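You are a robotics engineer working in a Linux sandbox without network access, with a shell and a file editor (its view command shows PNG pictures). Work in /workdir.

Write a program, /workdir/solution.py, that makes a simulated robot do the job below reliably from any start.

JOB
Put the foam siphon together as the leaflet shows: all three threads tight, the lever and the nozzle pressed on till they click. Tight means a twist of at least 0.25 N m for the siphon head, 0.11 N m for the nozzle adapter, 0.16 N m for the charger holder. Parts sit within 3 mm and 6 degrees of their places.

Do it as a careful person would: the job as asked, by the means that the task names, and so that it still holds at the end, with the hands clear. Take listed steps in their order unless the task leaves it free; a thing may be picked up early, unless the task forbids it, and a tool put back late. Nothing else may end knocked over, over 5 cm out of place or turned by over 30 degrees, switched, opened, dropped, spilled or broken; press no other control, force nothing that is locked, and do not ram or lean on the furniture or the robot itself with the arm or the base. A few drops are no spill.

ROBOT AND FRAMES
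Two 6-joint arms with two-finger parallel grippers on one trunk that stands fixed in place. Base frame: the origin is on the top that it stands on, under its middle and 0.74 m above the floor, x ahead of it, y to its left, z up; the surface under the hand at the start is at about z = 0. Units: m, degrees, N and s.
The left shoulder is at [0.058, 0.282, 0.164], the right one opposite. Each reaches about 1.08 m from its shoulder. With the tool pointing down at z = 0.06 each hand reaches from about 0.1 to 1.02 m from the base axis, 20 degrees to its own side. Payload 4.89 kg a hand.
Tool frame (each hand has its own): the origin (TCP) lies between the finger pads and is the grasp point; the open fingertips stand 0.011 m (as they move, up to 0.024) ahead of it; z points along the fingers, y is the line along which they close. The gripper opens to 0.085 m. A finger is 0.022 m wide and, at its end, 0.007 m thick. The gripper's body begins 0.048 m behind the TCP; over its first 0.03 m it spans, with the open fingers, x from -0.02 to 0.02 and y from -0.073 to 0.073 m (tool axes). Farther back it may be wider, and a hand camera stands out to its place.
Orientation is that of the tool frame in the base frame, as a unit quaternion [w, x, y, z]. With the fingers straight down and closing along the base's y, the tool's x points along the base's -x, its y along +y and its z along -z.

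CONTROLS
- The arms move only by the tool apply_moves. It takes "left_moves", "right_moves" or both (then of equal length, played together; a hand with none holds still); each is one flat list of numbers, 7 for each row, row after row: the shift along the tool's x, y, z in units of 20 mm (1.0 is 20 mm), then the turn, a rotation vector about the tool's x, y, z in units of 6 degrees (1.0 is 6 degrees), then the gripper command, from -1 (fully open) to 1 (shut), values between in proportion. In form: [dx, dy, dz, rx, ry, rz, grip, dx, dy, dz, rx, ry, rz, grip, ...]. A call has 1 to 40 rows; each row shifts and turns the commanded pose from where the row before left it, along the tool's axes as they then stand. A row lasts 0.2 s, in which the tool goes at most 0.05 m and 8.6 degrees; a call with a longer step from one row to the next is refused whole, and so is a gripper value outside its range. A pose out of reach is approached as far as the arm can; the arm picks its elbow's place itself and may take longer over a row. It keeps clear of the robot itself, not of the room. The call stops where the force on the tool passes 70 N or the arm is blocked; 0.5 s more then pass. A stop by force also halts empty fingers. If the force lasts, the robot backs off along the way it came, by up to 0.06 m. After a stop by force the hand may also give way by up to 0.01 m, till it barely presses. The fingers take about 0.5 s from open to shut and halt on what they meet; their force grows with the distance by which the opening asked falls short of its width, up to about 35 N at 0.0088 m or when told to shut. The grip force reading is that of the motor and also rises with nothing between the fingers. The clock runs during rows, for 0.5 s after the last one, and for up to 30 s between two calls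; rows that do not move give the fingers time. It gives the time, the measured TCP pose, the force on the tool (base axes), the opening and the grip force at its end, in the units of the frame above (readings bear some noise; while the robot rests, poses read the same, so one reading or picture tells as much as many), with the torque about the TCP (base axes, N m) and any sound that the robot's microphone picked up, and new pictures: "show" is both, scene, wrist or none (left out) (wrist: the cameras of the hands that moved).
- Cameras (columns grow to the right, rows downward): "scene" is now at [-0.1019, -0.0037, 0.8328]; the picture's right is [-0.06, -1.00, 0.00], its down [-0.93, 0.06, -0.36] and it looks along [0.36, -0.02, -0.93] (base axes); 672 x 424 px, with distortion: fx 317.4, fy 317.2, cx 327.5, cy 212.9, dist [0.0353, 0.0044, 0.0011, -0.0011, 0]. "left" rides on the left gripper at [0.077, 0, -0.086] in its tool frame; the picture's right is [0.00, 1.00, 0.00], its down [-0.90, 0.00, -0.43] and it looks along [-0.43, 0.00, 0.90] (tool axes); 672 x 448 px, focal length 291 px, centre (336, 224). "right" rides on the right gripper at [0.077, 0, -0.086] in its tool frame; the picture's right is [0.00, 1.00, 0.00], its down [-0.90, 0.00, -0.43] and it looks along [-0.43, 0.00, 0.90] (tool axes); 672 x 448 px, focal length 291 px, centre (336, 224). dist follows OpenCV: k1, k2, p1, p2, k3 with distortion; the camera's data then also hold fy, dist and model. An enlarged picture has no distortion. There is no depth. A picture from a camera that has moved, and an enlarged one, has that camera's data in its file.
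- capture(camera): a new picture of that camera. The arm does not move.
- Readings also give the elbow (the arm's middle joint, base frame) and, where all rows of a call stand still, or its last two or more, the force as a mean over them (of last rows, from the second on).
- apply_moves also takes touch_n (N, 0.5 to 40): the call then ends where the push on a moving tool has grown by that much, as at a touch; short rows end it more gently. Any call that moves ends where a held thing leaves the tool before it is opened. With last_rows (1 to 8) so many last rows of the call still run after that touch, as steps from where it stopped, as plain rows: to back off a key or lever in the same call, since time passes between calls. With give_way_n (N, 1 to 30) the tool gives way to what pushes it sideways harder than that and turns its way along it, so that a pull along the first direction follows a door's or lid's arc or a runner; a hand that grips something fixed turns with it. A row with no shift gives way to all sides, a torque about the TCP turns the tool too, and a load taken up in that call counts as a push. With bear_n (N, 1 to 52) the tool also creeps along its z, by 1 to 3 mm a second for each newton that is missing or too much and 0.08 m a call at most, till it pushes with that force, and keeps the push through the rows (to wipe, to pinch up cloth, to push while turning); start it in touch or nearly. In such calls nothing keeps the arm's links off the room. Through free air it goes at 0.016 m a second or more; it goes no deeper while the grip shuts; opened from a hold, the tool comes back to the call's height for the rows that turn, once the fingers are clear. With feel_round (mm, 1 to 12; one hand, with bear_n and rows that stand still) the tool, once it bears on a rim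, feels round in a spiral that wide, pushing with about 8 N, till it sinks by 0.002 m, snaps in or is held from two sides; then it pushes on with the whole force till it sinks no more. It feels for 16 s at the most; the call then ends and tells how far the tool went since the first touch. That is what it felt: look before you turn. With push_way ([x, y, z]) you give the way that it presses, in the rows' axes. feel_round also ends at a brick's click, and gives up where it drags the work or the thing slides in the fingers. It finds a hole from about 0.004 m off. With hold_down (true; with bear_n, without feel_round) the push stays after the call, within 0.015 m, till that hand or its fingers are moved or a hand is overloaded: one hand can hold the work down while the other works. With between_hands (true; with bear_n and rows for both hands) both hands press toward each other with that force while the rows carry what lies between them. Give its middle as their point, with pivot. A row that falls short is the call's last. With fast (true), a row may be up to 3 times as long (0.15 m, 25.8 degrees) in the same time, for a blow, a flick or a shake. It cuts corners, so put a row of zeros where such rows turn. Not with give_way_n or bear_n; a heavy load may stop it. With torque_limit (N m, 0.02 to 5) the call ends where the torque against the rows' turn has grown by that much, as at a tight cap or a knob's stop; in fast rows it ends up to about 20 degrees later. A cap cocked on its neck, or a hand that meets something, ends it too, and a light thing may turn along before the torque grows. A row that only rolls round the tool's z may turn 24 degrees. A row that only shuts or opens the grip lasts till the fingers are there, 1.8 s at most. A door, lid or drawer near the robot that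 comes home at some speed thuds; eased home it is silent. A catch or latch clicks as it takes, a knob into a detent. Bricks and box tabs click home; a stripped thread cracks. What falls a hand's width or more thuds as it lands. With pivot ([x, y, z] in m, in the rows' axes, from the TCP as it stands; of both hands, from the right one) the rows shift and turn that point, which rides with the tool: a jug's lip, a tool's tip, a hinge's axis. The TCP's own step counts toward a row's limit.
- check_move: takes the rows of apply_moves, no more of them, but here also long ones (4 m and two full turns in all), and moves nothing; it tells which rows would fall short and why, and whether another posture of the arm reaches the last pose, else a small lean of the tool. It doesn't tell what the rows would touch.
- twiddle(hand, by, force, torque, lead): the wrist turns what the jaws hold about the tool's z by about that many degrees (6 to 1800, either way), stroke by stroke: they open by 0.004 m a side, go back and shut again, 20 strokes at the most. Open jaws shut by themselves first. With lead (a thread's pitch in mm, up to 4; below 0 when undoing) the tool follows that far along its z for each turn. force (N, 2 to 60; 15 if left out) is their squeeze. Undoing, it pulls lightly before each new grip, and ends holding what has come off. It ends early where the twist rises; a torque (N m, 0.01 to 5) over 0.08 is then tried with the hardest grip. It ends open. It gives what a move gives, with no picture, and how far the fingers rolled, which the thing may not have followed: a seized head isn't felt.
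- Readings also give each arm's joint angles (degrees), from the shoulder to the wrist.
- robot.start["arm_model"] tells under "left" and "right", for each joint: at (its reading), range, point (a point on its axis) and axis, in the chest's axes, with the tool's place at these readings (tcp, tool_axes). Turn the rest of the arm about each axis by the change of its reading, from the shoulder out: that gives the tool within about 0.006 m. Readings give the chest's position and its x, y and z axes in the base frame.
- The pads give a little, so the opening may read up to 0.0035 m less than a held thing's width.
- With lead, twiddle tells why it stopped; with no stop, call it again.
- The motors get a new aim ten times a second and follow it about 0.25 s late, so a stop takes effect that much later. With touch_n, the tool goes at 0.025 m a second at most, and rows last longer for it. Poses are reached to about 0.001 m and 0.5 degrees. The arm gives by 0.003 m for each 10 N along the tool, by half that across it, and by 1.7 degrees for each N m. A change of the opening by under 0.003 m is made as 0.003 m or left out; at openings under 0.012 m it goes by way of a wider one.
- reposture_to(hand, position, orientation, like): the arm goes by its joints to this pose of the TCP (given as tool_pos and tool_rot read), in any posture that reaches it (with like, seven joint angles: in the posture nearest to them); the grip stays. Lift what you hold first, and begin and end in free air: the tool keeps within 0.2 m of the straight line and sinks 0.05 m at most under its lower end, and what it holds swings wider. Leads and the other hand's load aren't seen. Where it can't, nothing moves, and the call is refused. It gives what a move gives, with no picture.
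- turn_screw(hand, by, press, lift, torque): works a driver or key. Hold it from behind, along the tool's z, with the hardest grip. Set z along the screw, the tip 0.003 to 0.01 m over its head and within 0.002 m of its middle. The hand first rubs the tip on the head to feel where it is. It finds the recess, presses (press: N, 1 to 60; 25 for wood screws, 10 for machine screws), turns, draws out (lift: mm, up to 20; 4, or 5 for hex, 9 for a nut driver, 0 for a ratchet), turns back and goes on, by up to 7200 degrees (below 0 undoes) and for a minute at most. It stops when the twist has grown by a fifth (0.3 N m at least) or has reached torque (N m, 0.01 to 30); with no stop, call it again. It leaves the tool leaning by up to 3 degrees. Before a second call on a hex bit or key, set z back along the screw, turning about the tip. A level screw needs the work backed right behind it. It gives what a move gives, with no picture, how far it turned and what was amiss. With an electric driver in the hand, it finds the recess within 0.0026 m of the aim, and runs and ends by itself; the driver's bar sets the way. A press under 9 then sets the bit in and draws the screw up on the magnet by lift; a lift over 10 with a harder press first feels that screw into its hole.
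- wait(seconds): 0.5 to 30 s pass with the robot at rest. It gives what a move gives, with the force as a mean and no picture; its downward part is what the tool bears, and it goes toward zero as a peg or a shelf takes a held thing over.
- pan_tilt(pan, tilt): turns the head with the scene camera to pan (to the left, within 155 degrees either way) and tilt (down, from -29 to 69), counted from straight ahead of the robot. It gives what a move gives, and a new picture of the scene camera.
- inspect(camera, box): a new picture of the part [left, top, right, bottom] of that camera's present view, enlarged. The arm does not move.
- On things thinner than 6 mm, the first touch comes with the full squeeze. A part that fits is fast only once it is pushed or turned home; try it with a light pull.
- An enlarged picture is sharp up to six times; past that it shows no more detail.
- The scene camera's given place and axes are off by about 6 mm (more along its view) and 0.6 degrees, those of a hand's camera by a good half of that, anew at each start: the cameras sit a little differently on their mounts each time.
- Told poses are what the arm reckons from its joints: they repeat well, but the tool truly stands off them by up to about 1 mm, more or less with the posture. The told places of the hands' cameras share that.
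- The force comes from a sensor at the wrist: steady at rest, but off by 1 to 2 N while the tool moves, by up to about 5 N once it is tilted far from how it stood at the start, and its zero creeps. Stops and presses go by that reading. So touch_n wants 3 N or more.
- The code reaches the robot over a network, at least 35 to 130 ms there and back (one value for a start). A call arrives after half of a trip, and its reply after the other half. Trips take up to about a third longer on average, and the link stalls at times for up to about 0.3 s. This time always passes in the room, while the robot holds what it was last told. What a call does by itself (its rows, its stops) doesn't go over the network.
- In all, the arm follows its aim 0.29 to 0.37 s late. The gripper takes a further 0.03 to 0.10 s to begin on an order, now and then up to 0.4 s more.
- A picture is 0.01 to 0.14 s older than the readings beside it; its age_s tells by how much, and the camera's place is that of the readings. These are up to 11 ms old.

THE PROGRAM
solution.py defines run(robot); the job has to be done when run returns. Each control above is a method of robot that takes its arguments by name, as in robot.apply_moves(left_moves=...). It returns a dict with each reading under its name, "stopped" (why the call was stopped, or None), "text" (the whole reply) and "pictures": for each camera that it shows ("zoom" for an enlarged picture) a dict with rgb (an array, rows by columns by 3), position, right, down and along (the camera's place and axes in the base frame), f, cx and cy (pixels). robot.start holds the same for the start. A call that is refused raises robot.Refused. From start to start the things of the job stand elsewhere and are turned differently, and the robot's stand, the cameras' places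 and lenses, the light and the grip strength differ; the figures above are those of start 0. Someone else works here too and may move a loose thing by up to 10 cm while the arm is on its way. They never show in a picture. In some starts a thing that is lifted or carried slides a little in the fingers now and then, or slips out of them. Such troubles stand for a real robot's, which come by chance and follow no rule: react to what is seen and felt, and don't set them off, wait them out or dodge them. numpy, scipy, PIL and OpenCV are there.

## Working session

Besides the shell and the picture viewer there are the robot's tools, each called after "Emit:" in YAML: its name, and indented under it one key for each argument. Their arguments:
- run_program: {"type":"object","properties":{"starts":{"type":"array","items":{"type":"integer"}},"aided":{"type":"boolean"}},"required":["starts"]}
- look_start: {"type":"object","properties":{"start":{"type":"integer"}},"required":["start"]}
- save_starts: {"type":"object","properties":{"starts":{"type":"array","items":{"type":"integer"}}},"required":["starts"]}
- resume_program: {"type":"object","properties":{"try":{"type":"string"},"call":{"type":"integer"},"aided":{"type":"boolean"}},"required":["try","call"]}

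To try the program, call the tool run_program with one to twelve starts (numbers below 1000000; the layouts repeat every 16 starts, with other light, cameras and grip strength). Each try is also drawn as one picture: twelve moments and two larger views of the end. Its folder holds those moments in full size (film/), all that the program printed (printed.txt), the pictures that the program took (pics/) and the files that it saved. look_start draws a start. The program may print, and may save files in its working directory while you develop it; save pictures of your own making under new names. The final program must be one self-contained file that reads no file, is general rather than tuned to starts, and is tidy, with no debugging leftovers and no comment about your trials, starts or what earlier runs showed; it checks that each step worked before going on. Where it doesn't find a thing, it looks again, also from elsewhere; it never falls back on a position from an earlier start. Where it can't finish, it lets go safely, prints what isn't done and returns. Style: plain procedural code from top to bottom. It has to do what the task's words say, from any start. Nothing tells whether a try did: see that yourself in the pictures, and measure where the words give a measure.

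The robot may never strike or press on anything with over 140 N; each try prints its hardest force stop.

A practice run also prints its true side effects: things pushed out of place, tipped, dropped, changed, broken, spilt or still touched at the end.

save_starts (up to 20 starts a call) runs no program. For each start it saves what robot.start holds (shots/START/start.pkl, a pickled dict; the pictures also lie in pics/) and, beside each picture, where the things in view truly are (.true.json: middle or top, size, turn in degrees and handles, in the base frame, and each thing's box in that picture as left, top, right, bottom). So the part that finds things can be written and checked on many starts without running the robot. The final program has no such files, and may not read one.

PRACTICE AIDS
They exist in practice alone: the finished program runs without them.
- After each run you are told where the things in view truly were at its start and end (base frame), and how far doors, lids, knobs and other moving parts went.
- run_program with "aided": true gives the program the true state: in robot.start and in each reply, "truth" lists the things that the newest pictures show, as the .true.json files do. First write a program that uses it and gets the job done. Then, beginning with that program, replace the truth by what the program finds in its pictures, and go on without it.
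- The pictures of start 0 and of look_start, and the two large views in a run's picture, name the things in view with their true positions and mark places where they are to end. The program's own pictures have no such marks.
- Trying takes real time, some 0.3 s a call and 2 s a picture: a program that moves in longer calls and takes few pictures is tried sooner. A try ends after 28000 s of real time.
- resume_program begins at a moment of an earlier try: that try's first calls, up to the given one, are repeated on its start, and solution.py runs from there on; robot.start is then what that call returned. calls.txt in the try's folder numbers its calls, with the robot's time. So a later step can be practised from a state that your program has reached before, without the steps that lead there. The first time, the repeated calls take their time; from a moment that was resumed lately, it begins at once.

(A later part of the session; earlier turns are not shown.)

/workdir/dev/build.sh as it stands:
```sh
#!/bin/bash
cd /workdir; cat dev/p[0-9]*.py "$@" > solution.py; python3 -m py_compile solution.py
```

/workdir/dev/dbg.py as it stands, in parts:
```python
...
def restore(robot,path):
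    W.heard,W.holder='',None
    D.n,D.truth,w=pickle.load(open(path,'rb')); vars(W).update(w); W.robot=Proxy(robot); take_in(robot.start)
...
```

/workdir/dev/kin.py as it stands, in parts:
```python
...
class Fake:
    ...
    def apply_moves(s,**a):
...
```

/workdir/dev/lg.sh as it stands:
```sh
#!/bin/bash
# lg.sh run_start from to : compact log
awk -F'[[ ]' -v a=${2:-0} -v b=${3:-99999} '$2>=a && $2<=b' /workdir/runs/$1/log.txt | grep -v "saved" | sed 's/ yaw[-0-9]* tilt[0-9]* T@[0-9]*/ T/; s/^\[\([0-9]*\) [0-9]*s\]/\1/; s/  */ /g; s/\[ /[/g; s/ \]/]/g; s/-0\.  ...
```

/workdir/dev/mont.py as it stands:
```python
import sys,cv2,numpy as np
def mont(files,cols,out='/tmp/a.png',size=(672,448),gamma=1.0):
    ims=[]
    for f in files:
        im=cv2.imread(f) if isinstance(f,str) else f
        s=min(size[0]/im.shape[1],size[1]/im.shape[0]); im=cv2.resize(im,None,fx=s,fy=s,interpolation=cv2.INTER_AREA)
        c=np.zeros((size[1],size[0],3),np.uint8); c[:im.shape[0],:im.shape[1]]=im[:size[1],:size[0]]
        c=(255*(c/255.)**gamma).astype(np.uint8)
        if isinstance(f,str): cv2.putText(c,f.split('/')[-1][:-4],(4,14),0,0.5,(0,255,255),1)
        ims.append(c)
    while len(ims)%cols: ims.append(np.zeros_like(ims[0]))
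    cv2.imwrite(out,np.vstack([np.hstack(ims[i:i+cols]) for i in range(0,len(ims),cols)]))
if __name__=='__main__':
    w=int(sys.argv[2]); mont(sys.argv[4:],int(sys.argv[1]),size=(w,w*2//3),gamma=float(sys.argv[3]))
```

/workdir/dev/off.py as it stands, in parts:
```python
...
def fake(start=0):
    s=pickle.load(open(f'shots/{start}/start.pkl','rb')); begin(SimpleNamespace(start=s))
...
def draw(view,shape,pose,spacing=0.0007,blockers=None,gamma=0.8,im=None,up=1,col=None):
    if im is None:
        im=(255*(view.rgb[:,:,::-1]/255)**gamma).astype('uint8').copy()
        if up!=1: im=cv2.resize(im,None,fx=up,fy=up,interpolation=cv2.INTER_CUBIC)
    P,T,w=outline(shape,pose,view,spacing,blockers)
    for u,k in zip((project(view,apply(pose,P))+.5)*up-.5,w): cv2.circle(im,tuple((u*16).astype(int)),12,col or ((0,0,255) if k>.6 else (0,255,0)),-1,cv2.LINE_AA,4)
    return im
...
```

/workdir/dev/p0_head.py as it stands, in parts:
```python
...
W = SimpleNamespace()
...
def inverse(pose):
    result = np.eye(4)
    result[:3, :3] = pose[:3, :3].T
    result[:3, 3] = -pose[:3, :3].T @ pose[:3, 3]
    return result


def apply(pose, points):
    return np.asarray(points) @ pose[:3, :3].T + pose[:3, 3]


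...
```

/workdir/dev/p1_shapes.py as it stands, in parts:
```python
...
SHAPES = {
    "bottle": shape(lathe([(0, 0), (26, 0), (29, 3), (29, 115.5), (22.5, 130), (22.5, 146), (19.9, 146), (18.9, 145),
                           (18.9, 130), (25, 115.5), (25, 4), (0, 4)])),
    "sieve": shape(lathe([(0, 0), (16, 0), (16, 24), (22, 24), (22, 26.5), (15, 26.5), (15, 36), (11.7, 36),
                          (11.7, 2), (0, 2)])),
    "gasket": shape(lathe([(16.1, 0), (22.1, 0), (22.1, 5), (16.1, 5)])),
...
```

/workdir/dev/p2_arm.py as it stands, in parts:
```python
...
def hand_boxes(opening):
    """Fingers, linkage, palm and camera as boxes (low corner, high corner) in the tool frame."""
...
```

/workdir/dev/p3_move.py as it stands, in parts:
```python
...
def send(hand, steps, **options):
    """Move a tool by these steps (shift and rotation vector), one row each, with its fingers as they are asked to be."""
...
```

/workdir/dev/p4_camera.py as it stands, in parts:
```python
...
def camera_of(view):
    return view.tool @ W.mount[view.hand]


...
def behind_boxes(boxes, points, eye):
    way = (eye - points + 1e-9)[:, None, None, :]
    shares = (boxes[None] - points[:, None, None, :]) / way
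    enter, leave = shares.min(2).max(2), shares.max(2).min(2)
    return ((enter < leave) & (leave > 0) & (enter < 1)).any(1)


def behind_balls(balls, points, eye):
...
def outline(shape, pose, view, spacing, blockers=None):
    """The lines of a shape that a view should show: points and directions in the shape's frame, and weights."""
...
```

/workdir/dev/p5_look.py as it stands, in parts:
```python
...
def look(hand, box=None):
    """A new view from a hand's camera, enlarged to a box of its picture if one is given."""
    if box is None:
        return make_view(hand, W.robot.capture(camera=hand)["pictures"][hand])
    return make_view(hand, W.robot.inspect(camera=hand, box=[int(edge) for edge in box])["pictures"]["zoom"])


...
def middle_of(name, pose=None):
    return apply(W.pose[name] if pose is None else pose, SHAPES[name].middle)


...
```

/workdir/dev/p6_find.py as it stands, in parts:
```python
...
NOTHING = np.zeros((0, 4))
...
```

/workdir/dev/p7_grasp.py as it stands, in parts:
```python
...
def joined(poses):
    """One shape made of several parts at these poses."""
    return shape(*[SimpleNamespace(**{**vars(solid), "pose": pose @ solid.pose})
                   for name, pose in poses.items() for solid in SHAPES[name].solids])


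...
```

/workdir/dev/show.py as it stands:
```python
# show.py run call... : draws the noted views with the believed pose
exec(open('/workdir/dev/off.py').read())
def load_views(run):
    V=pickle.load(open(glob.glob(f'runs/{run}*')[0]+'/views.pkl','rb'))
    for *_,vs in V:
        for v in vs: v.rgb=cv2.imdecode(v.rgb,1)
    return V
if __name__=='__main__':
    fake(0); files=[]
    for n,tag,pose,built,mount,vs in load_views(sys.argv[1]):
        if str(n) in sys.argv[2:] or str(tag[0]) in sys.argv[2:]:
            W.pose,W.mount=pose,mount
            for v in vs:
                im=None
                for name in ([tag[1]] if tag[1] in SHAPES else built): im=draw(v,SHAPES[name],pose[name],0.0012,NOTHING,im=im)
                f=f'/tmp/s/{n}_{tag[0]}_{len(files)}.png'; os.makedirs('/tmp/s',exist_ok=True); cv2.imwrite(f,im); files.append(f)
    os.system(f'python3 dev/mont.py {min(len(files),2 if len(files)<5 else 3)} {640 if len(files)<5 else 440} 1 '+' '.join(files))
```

```bash
cd /workdir; W=200 dev/lg.sh 041_start7 100 226 | head -30; sed -n '120,150p' runs/041_start7/calls.txt | tr '\n' ';' | sed 's/ s apply_moves//g'; echo; W=200 dev/lg.sh 041_start6 100 192 | grep "stroke\|tight\|TROUB\|seat\|in head";  W=200 dev/lg.sh 041_start2 100 600 | grep "stroke\|tight\|TROUB\|seat\| in \|HEARD\|press\|felt" | head -50
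```

```text
102 load head 0.58 0.59 [0 0 0.2 -0.2 0.3 0] [370 119.2 91.8] T[370 119 92] yaw-44 tilt10
102 plan head right 40 (210, 30) True
104 siphon 0.44 [0.1 -0.7 0] [272 56.7 73] T[272 55 73] yaw126 tilt0
111 siphon 0.5 [-1.2 0.6 0] [272.1 56 73] T[271 55 73] yaw125 tilt0
112 load head 0.57 0.57 [-0.1 0 0.1 -0.1 0 -0.1] [291.7 90.3 246.6] T[292 90 246] yaw40 tilt0
116 in head [0.3 -0.1 140.5 0 0 -0.4]
119 siphon 0.6 [0.2 -0.5 40.1] [270.9 56.6 168] T[271 55 168] yaw40 tilt0
119 seat head 0.59 [-0.1 0 140.2 0 -0.1 0] [271.1 56.1 168.2] T[271 55 168] yaw40 tilt0
144 stroke 1115 [0.1, 0.04, -0.03] [-1.4, -0.1, 0.9] 0.0572 right hand out of reach, approached as far as the arm can: r
154 stroke 1051 [0.1, 0.01, -0.03] [-0.4, 0.1, 0.4] 0.0576 right hand out of reach, approached as far as the arm can: r
160 stroke 1009 [0.09, -0.04, -0.01] [-0.8, -0.4, 0.5] 0.0572 right hand out of reach, approached as far as the arm can: r
168 stroke 953 [0.1, -0.03, -0.09] [-0.5, -0.5, 0.4] 0.0572 right hand out of reach, approached as far as the arm can: r
174 stroke 913 [0.08, -0.04, -0.07] [-1.1, -0.2, 1.0] 0.0572 right hand out of reach, approached as far as the arm can: r
224 MOVED sieve [0.314, 0.029, 0.142] 223 [0.319, 0.023, 0.136] 34
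224 MOVED gasket [0.317, 0.026, 0.151] 223 [0.323, 0.019, 0.145] 34
120 244.2;121 250.2;122 251.5;123 253.8;124 255.1;125 256.6;126 257.9;127 260.2;128 262.2;129 265.0;130 266.3;131 269.1;132 271.0;133 273.5;134 274.8;135 277.6;136 279.3;137 282.1;138 283.4;139 286.4;140 287.7;141 290.7;142 292.0;143 294.4;144 295.9;145 297.4;146 299.3;147 301.3;148 303.2;149 305.9;150 307.9;
116 in head [-0.4 -0.1 140 0.2 0.1 -0.1]
119 seat head 0.53 [-0.4 0 140.7 0.6 -0.3 0.2] [224.5 35.6 168.7] T[224 34 168] yaw20 tilt0
144 stroke 175 [0.07, -0.01, -0.08] [-0.4, -0.6, 0.7] 0.0575 stopped in row 6 (right hand): the torque grew by the amount
149 tight head 175 [0.17, 0.29, 0.56]
152 seat head 0.64 [0 0.1 134.2 0.9 -0.3 0.1] [224 36.6 162.2] T[223 35 162] yaw15 tilt0
181 seat valve 0.59 [0 -0.3 37.1 1.5 -1.2 0] [209.3 31.6 182.1] T[209 31 180] yaw-56 tilt0
181 TROUBLE add_part the valve doesn't sit in its seat
118 in head [0.3 0.6 140.1 -0.1 -0.1 -0.1]
121 seat head 0.62 [-0.1 0 140.4 0.2 0.1 0.1] [308.8 15.4 168.4] T[308 15 168] yaw-40 tilt0
146 stroke 163 [0.21, 0.03, -0.36] [1.4, 1.0, 0.3] 0.0579 stopped in row 6 (right hand): the torque grew by the amount
150 tight head 163 [0.52, 0.64]
153 seat head 0.63 [-0.2 0.1 134.2 0.4 0.6 0] [308.5 15.2 162.2] T[308 15 162] yaw-62 tilt0
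178 in valve [0.1 -0.2 34.9 0 0.4 0]
181 seat valve 0.33 [0 -0.2 22 -0.2 -1.1 0] [302 27.6 167] T[302 28 180] yaw-161 tilt0
243 in adapter [-0.2 0 49 -0.1 0.3 0]
244 felt adapter [-0.5 1.6 42.6 -0.2 0 -0.9] the right tool went since the first touch: [0.0016, 0.0006, -0.0001]
247 seat adapter 0.67 [0.6 0.2 43 -0.2 0.2 0] [302 27.8 194] T[302 28 192] yaw10 tilt0
278 stroke -1 [0.07, -0.15, -0.04] [-0.1, 0.4, 0.0] 0.0203 stopped in row 11 (right hand): the torque grew by the amoun
298 tight adapter -1 [0.04, 0.07, 0.03, 0.05, 0.1, 0.1, 0.12, 0.1, 0.15, 0.14, 0.16, 0.18, 0.19, 0.17, 0.15, 0.21, 0.1, 0.04]
301 seat adapter 0.65 [0.6 0 38.8 -0.2 0.1 0] [302.4 27.6 189.9] T[302 28 189] yaw-28 tilt0
362 in lever [0.2 -0.2 40.1 0.3 0.1 0.1]
363 felt lever [0.5 1.8 35.2 -0.3 0.2 -1.1] the left tool went since the first touch: [0.0019, 0.0007, 0.0005]
366 seat lever 0.75 [-0.1 0.3 33.5 0.3 -0.6 0.4] [273.1 3.1 167.5] T[272 3 169] yaw-68 tilt6
370 HEARD snap
370 press 18 4.8 snap
372 seat lever 0.7 [-0.1 0 33.4 0.7 -0.6 1] [272.8 2.8 167.3] T[272 2 169] yaw-68 tilt0
397 in charger [-0.2 -0.7 34.8 -0.1 0.3 0.2]
400 seat charger 0.59 [-0.6 0.7 36.3 0.4 -0.1 0] [313.8 -0.4 201.8] T[314 0 200] yaw-28 tilt0
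400 TROUBLE add_part the charger isn't home
405 seat charger 0.77 [-0.4 0 37.8 -0.6 -0.4 0] [314 -0.5 203.3] T[314 0 200] yaw-28 tilt0
405 TROUBLE add_part the charger doesn't sit in its seat
435 in charger [0.3 0.1 35.3 0.1 0 -0.2]
438 seat charger 0.73 [0.5 0.1 35.8 0.2 -0.3 0] [315.8 -0.2 201.4] T[316 0 200] yaw-30 tilt0
455 TROUBLE add_part the right hand met something on its way in
500 in holder [-0.3 0.3 56.7 0.2 -0.1 0.1]
501 felt holder [-1.8 -0.5 52.9 -0.3 0 -0.4] the left tool went since the first touch: [-0.001, 0.0006, -0.0038]
504 seat holder 0.69 [0.2 -0.3 54.6 0 -1.7 0] [314.9 -0.6 217.5] T[315 0 216] yaw42 tilt0
504 TROUBLE add_part the holder isn't home
521 TROUBLE add_part the siphon can't be made out
533 TROUBLE take_places no free way for the left arm
539 TROUBLE take_places no free way for the left arm
543 TROUBLE take_places no free way for the right arm
557 TROUBLE take_places the siphon can't be made out
559 TROUBLE add_part no room to work on the holder
569 TROUBLE take_places no free way for the left arm
575 TROUBLE take_places no free way for the left arm
581 TROUBLE take_places no free way for the left arm
586 TROUBLE take_places no free way for the right arm
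586 TROUBLE add_part no room to work on the holder
```

View /workdir/runs/041_start7/film.png

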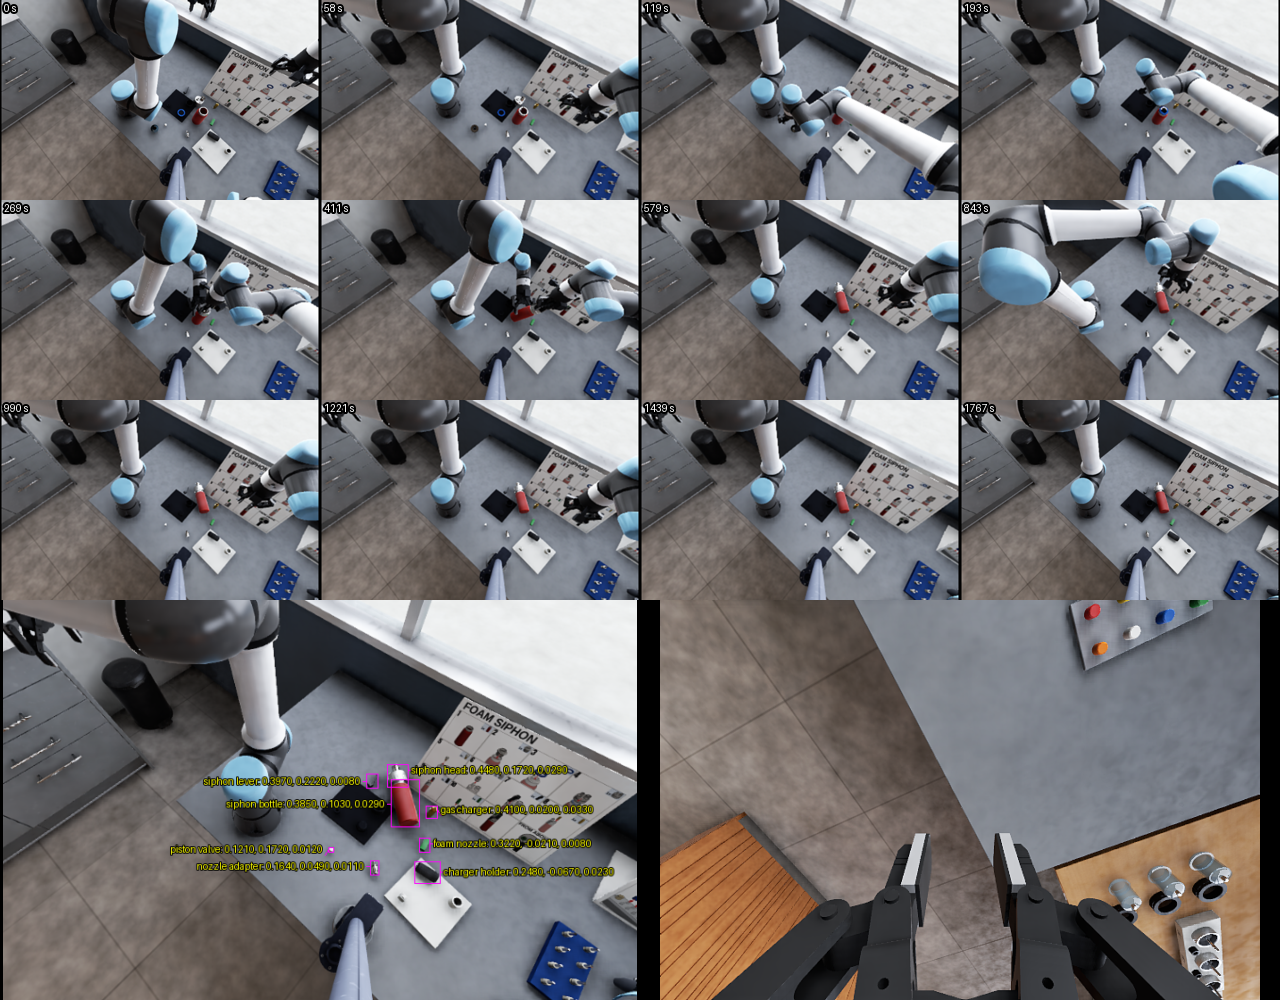

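```bash
cd /workdir; cat > dev/t1.py <<'E'
def run1(robot):
    restore(robot,'/workdir/runs/041_start7/state_head.pkl')
    print(robot.start['text'])
    for d in (4,-4):
        r=robot.check_move(right_moves=[0,0,0,0,0,d,1-2*.065/.085]*8); print(r.keys(), r['text'])
    r=robot.apply_moves(right_moves=[0,0,0,0,0,0,1]+[0,0,0,0,0,3.75,1]*8); print(r['text'])
    r=robot.apply_moves(right_moves=[0,0,0,0,0,0,1-2*.065/.085]+[0,0,0,0,0,-1,1-2*.065/.085]*2); print(r['stopped'],r['right_joint angles'],r['right_tool_pos'])
E
dev/build.sh dev/dbg.py dev/t1.py
```

```text
(no output)
```

Emit:
resume_program:
  try: "041_start7"
  call: 123
  aided: true

```text
start 7: the program ran to its end; ended at 257 s after 4 calls; force stops 0; side effects: fs bottle is still touched; picture: runs/042_start7/film.png
truly, at the start (base frame, m): siphon bottle middle [0.272, 0.055, 0.073], turned 126.0 degrees; infusion sieve middle [0.061, 0.204, 0.018], turned 53.0 degrees; head gasket middle [0.24, 0.15, 0.023], turned 90.0 degrees; piston valve middle [0.121, 0.172, 0.012], turned -22.0 degrees; gas charger middle [0.41, 0.02, 0.033], turned -166.0 degrees; siphon head middle [0.375, 0.117, 0.032], turned -44.0 degrees; nozzle adapter middle [0.164, 0.049, 0.011], turned -135.0 degrees; siphon lever middle [0.397, 0.222, 0.008], turned -85.0 degrees; charger holder middle [0.248, -0.067, 0.023], turned 99.0 degrees; foam nozzle middle [0.322, -0.021, 0.008], turned 7.0 degrees; siphon leaflet middle [0.558, -0.068, 0.133], turned -88.0 degrees; gun valve middle [0.348, -0.401, 0.029], turned 90.0 degrees
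truly, at the end (base frame, m): siphon bottle middle [0.271, 0.055, 0.073], turned 125.0 degrees; piston valve middle [0.121, 0.172, 0.012], turned -22.0 degrees; gas charger middle [0.41, 0.02, 0.033], turned -166.0 degrees; siphon head middle [0.271, 0.055, 0.168], turned 26.0 degrees; nozzle adapter middle [0.164, 0.049, 0.011], turned -135.0 degrees; siphon lever middle [0.397, 0.222, 0.008], turned -85.0 degrees; charger holder middle [0.248, -0.067, 0.023], turned 99.0 degrees; foam nozzle middle [0.322, -0.021, 0.008], turned 7.0 degrees; sieve rack middle [0.28, 0.195, 0.017], turned -90.0 degrees; charger rack middle [0.191, -0.11, 0.019], turned -96.0 degrees; siphon leaflet middle [0.558, -0.068, 0.133], turned -88.0 degrees
clock: 253.8
left_tool_pos: [0.2796, 0.0625, 0.0838]
left_tool_rot: [0.2, 0.759, 0.275, -0.555]
left_contact_force: [1.1, -0.5, -0.7]
left_mean force: [0.94, -0.56, -0.81]
left_moment: [0.03, 0.25, -0.16]
left_opening: 0.0576
left_gripper_force: 35.4
left_joint angles: [10.5, 20.7, 0.0, 122.8, 80.0, 42.9, -159.7]
left_elbow: [0.206, 0.3859, 0.5621]
right_tool_pos: [0.2712, 0.0562, 0.1753]
right_tool_rot: [0.001, 0.82, 0.572, -0.002]
right_contact_force: [-0.1, -0.6, 0.1]
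right_mean force: [-0.16, -0.73, 0.16]
right_moment: [0.08, 0.0, 0.02]
right_opening: 0.0651
right_gripper_force: 0.0
right_joint angles: [51.3, 6.8, 0.0, 108.5, 115.1, 90.1, 161.4]
right_elbow: [0.0861, -0.3762, 0.586]
right joints allow a turn about the tool's z of: [10.0, -330.0]
chest position: [-0.0, 0.0, 0.1641]
chest axes: [[1.0, 0.0, 0.0], [0.0, 1.0, 0.0], [0.0, 0.0, 1.0]]
head pan, tilt: [41.8, 63.2]
dict_keys(['stopped', 'text', 'right hand would fall short', 'truth', 'pictures']) right hand would fall short: row 1, 2, 3, 4, 5, 6, 7, 8 (row 1: joint 6 at its end (1 is at the shoulder); short by 0.001 m and 10.0 degrees; another posture of the arm reaches the last pose)
dict_keys(['stopped', 'text', 'every row is in reach', 'truth', 'pictures']) every row is in reach
clock: 255.9
left_tool_pos: [0.2799, 0.0623, 0.0839]
left_tool_rot: [0.198, 0.759, 0.276, -0.556]
left_contact_force: [2.0, -2.3, 0.8]
left_moment: [0.04, 0.35, -0.15]
left_opening: 0.0576
left_gripper_force: 35.6
left_joint angles: [10.6, 20.7, 0.0, 122.6, 79.9, 42.9, -159.6]
left_elbow: [0.2069, 0.3861, 0.5611]
right_tool_pos: [0.2717, 0.0557, 0.1756]
right_tool_rot: [-0.001, 0.885, 0.465, -0.002]
right_contact_force: [-1.6, 1.5, 0.3]
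right_moment: [0.11, -0.05, 0.0]
right_opening: 0.0576
right_gripper_force: 36.1
right_joint angles: [51.0, 6.7, 0.0, 108.7, 115.1, 89.8, 175.6]
right_elbow: [0.086, -0.377, 0.5861]
right hand out of reach, approached as far as the arm can: row 2 (row 2: joint 6 at its end (1 is at the shoulder); short by 0.002 m and 8.0 degrees)
right joints allow a turn about the tool's z of: [0.0, -350.0]
chest position: [-0.0, 0.0, 0.1641]
chest axes: [[1.0, 0.0, 0.0], [0.0, 1.0, 0.0], [0.0, 0.0, 1.0]]
head pan, tilt: [41.8, 63.2]
None [50.9, 6.7, 0.0, 108.6, 115.1, 89.8, 163.6] [0.2728, 0.0552, 0.1757]
calls 89 real 209
```

```bash
cd /workdir; export OMP_NUM_THREADS=1; cat > /tmp/a.py <<'E'
__name__='x'
exec(open('/workdir/dev/show.py').read())
fake(0); files=[]
for run,calls in (('041_start3',[86]),('041_start0',[111,148,209,440]),('041_start2',[521])):
  for n,tag,pose,built,mount,vs in load_views(run):
    if n in calls and tag[0]=='siphon':
        W.pose,W.mount=pose,mount; v=vs[0]
        im=draw(v,joined({k:pose[k] for k in built}),np.eye(4),0.0012,NOTHING)
        f=f'/tmp/s/{run[4:]}_{n}.png'; cv2.imwrite(f,im); files.append(f)
os.system('python3 dev/mont.py 2 672 1 '+' '.join(files))
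E
python3 /tmp/a.py
```

```text
(no output)
```

View /tmp/a.png

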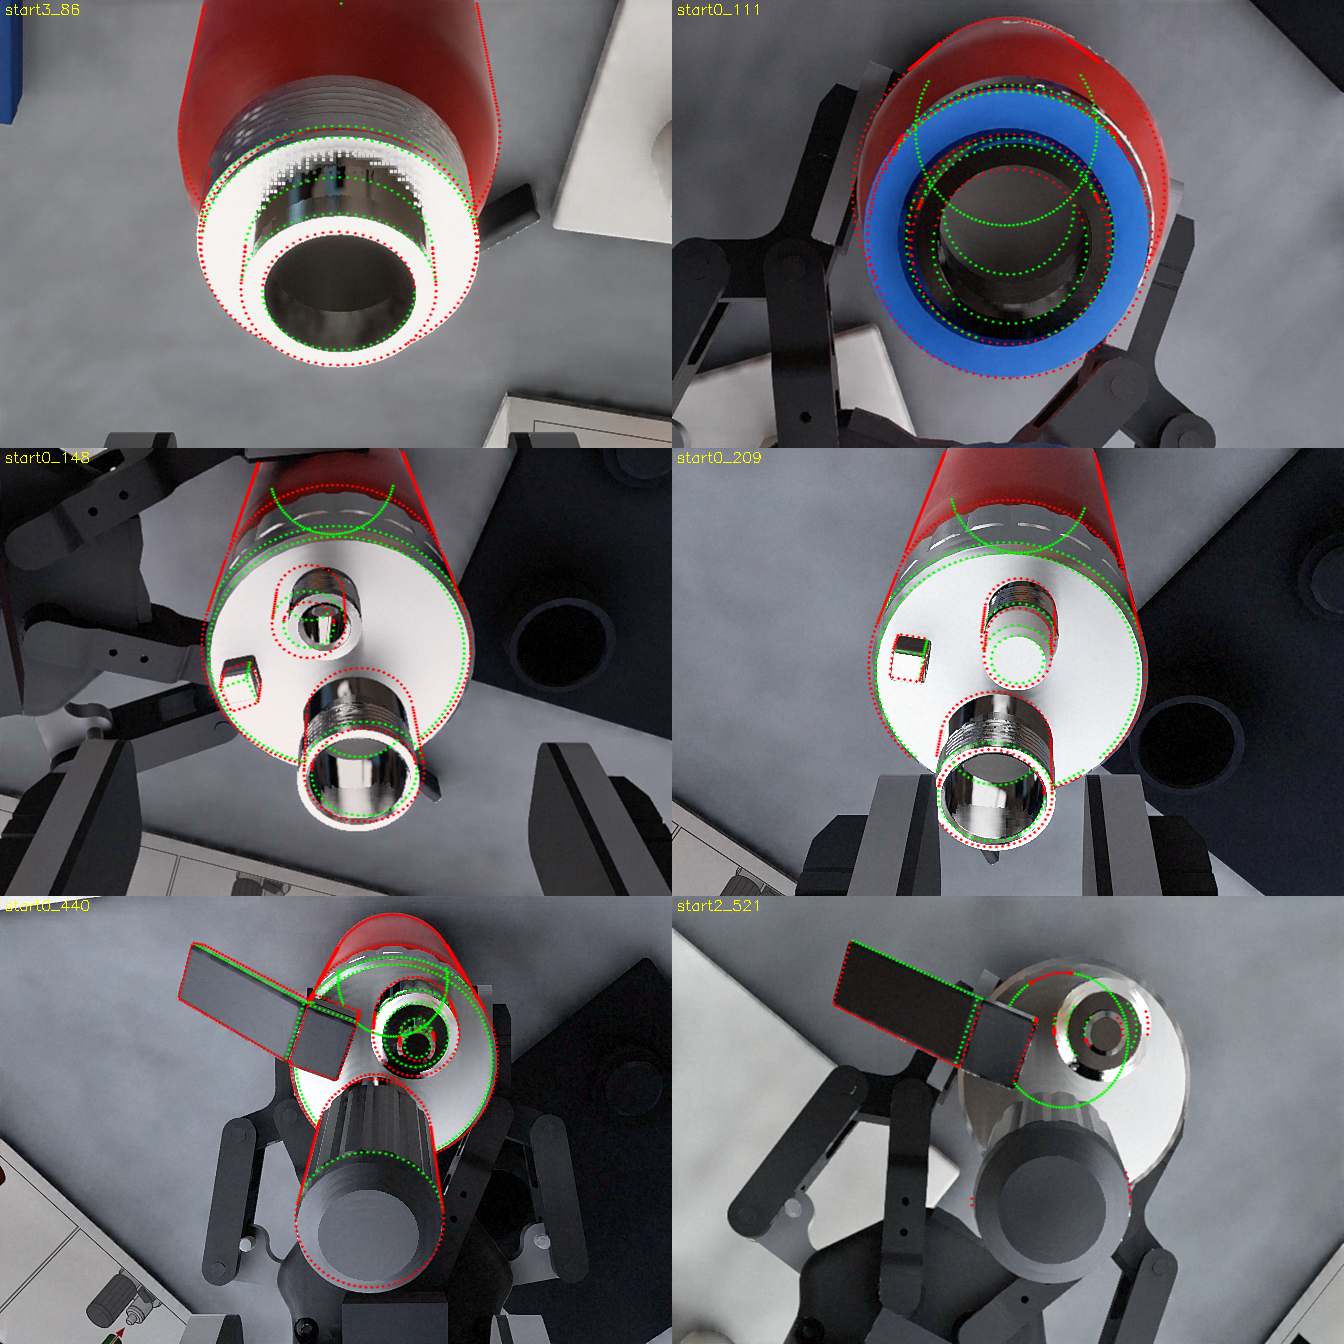

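```bash
cd /workdir; export OMP_NUM_THREADS=1; cat > /tmp/a.py <<'E'
__name__='x'
exec(open('/workdir/dev/show.py').read())
fake(0)
for n,tag,pose,built,mount,vs in load_views('041_start2'):
    if n==521 and tag[0]=='siphon':
        W.pose,W.mount=pose,mount; v=vs[0]; eye=camera_of(v)[:3,3]; p=middle_of('head')
        print(eye,v.tool,v.opening)
        print([b.round(3) for b in v.robot if behind_balls(b[None],p[None],eye)[0]])
        print(behind_boxes(hand_boxes(v.opening)[:-1],apply(inverse(v.tool),p[None]),apply(inverse(v.tool),eye)))
        for name in built: print(name,len(outline(SHAPES[name],pose[name],v,.0012,NOTHING)[0]),len(outline(SHAPES[name],pose[name],v,.0012,None)[0]))
E
python3 /tmp/a.py; W=150 dev/lg.sh 041_start2 438 460;  W=150 dev/lg.sh 041_start2 504 560; sed -n '98,104p' runs/041_start1/calls.txt
cat > dev/t1.py <<'E'
def run1(robot):
    restore(robot,'/workdir/runs/041_start1/state_head.pkl')
    print(robot.start['text'])
    W.asked['left']=.069
    r=send('left',[np.array([0,0,.015,0,0,0])]*2+[np.zeros(6)]*2,touch_n=5); print(r['text'])
    look('left'); W.robot.capture(camera='scene')
E
dev/build.sh dev/dbg.py dev/t1.py
```

```text
[0.2892 0.0303 0.4389] [[-0.6434  0.7655 -0.0048  0.342 ]
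 [ 0.7655  0.6434 -0.0059 -0.0316]
 [-0.0014 -0.0074 -1.      0.3464]
 [ 0.      0.      0.      1.    ]] 0.0371
[]
[False]
bottle 738 738
sieve 362 362
gasket 287 287
head 676 676
valve 80 80
adapter 207 207
lever 229 229
charger 135 135
holder 201 201
438 siphon 0.59 [0 -0.2 0.2] [309.8 13.4 161] T[310 13 162] yaw-67 tilt0
438 seat charger 0.73 [0.5 0.1 35.8 0.2 -0.3 0] [315.8 -0.2 201.4] T[316 0 200] yaw-30 tilt0
440 start holder 0
448 close holder [0.7 0.7 0.69 0.69 0.69 0.69 0.59] [84.7 -105.6 15.4] T[83 -107 15] yaw-89 tilt90
448 way right 1 47 30
452 hover holder 0.43 [-0.6 -0.1 0 0 0 0.9] [84.7 -105.6 15.4] T[83 -107 15] yaw-89 tilt90
455 TROUBLE add_part the right hand met something on its way in
457 start holder 1
504 siphon 0.53 [0 0.4 -2.8] [310.3 13.5 161] T[310 14 162] yaw-71 tilt0
504 seat holder 0.69 [0.2 -0.3 54.6 0 -1.7 0] [314.9 -0.6 217.5] T[315 0 216] yaw42 tilt0
504 TROUBLE add_part the holder isn't home
510 start holder 2
510 plan holder left 20 (180, 0) True
513 siphon 0.43 [0.2 -0.3 0] [310.6 13.1 160.8] T[310 14 162] yaw-71 tilt0
520 siphon 0.4 [-0.8 -0.4 -1] [310.2 13.2 160.4] T[311 15 162] yaw-72 tilt0
521 siphon 0.29 [-7.5 3 -0.5] [310.5 14.1 159] T[311 15 162] yaw-72 tilt0
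521 TROUBLE add_part the siphon can't be made out
527 start holder 3
527 plan holder left 20 (180, 0) True
533 TROUBLE take_places no free way for the left arm
533 plan holder left 280 (180, 0) True
539 TROUBLE take_places no free way for the left arm
539 plan holder right 160 (270, 90) True
543 TROUBLE take_places no free way for the right arm
543 plan holder right 80 (270, 90) True
547 siphon 0.35 [2.4 -3.9 1.4] [310.5 14.1 159] T[311 15 162] yaw-72 tilt0
557 siphon 0.31 [1.8 0.7 -5.9] [306.2 15.8 155] T[306 14 162] yaw-72 tilt0
557 TROUBLE take_places the siphon can't be made out
559 TROUBLE add_part no room to work on the holder
98 216.1 s apply_moves
99 216.2 s inspect
100 217.6 s apply_moves
101 218.9 s apply_moves
102 220.5 s apply_moves
103 225.4 s apply_moves
104 228.3 s apply_moves
```

Emit:
resume_program:
  try: "041_start1"
  call: 100
  aided: true

```text
start 1: the program ran to its end; ended at 219 s after 3 calls; force stops 0; side effects: none; picture: runs/043_start1/film.png
truly, at the start (base frame, m): siphon bottle middle [0.324, 0.107, 0.073], turned -35.0 degrees; infusion sieve middle [0.413, 0.099, 0.018], turned -95.0 degrees; head gasket middle [0.248, 0.212, 0.023], turned 98.0 degrees; piston valve middle [0.126, 0.272, 0.012], turned -165.0 degrees; gas charger middle [0.401, 0.204, 0.033], turned 72.0 degrees; siphon head middle [0.257, 0.423, 0.028], turned -50.0 degrees; nozzle adapter middle [0.055, 0.072, 0.011], turned -172.0 degrees; siphon lever middle [0.196, -0.121, 0.006], turned 122.0 degrees; charger holder middle [0.131, 0.087, 0.015], turned -27.0 degrees; foam nozzle middle [0.401, -0.177, 0.008], turned 123.0 degrees; siphon leaflet middle [0.588, 0.215, 0.133], turned -100.0 degrees; charger rack middle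 [0.302, -0.065, 0.019], turned -79.0 degrees; sieve rack middle [0.281, 0.263, 0.017], turned -82.0 degrees
truly, at the end (base frame, m): siphon bottle middle [0.324, 0.107, 0.073], turned -35.0 degrees; infusion sieve middle [0.324, 0.106, 0.14], turned -75.0 degrees; head gasket middle [0.324, 0.107, 0.151], turned 81.0 degrees; piston valve middle [0.126, 0.272, 0.012], turned -165.0 degrees; gas charger middle [0.401, 0.204, 0.033], turned 72.0 degrees; siphon head middle [0.257, 0.423, 0.028], turned -50.0 degrees; nozzle adapter middle [0.055, 0.072, 0.011], turned -172.0 degrees; siphon lever middle [0.196, -0.121, 0.006], turned 122.0 degrees; charger holder middle [0.131, 0.087, 0.015], turned -27.0 degrees; foam nozzle middle [0.401, -0.177, 0.008], turned 123.0 degrees; sieve rack middle [0.281, 0.263, 0.017], turned -82.0 degrees; siphon leaflet middle [0.588, 0.215, 0.133], turned -100.0 degrees
clock: 217.6
left_tool_pos: [0.2645, 0.4284, 0.064]
left_tool_rot: [-0.12, -0.343, 0.931, -0.042]
left_contact_force: [1.4, 0.9, 1.6]
left_mean force: [1.84, 1.04, 0.92]
left_moment: [-0.08, 0.15, -0.02]
left_opening: 0.0692
left_gripper_force: 0.1
left_joint angles: [-42.1, -29.4, 0.0, 151.9, 107.8, 90.7, -1.6]
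left_elbow: [-0.0901, 0.275, 0.5341]
right_tool_pos: [-0.0197, -0.9088, 0.3604]
right_tool_rot: [-0.002, 0.843, 0.538, 0.002]
right_contact_force: [-0.2, 0.0, 1.2]
right_mean force: [-0.12, 0.03, 0.84]
right_moment: [0.02, -0.01, -0.01]
right_opening: 0.0504
right_gripper_force: 0.1
right_joint angles: [-115.0, -1.9, 0.0, 89.8, 87.7, 90.1, -0.1]
right_elbow: [0.072, -0.41, 0.5889]
left joints allow a turn about the tool's z of: [170.0, -170.0]
chest position: [-0.0002, 0.0001, 0.1641]
chest axes: [[1.0, 0.0, 0.0], [0.0, 1.0, 0.0], [0.0, 0.0, 1.0]]
head pan, tilt: [22.1, 67.1]
clock: 219.1
left_tool_pos: [0.2617, 0.4261, 0.0505]
left_tool_rot: [-0.12, -0.343, 0.931, -0.042]
left_contact_force: [1.6, 0.8, 2.0]
left_moment: [-0.07, 0.17, -0.01]
left_opening: 0.0692
left_gripper_force: 0.0
left_joint angles: [-42.2, -28.1, 0.0, 153.8, 111.1, 90.7, -1.7]
left_elbow: [-0.084, 0.2802, 0.5389]
left hand out of reach, approached as far as the arm can: row 2 (row 2: the arm would meet the robot's body; short by 0.015 m and 0.0 degrees)
right_tool_pos: [-0.0198, -0.9088, 0.3604]
right_tool_rot: [-0.002, 0.843, 0.538, 0.002]
right_contact_force: [0.0, 0.0, 1.0]
right_moment: [0.01, 0.01, 0.0]
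right_opening: 0.0504
right_gripper_force: 0.1
right_joint angles: [-115.0, -1.9, 0.0, 89.8, 87.7, 90.1, -0.1]
right_elbow: [0.072, -0.41, 0.5889]
left joints allow a turn about the tool's z of: [170.0, 0.0]
chest position: [-0.0002, 0.0001, 0.1641]
chest axes: [[1.0, 0.0, 0.0], [0.0, 1.0, 0.0], [0.0, 0.0, 1.0]]
head pan, tilt: [22.1, 67.1]
calls 92 real 124
```

```bash
cd /workdir; ls; ls dev; wc -l dev/p*.py
```

```text
__pycache__
dev
pics
runs
shots
solution.py
start0
base.py
build.sh
cache
dbg.py
geo.py
kin.py
kinall.sh
lg.sh
mont.py
off.py
old
old_sift.py
p0_head.py
p1_shapes.py
p2_arm.py
p3_move.py
p4_camera.py
p5_look.py
p6_find.py
p7_grasp.py
p8_build.py
show.py
t1.py
t_survey.py
   95 dev/p0_head.py
  121 dev/p1_shapes.py
  106 dev/p2_arm.py
  225 dev/p3_move.py
  213 dev/p4_camera.py
  190 dev/p5_look.py
  131 dev/p6_find.py
  300 dev/p7_grasp.py
  361 dev/p8_build.py
 1742 total
```

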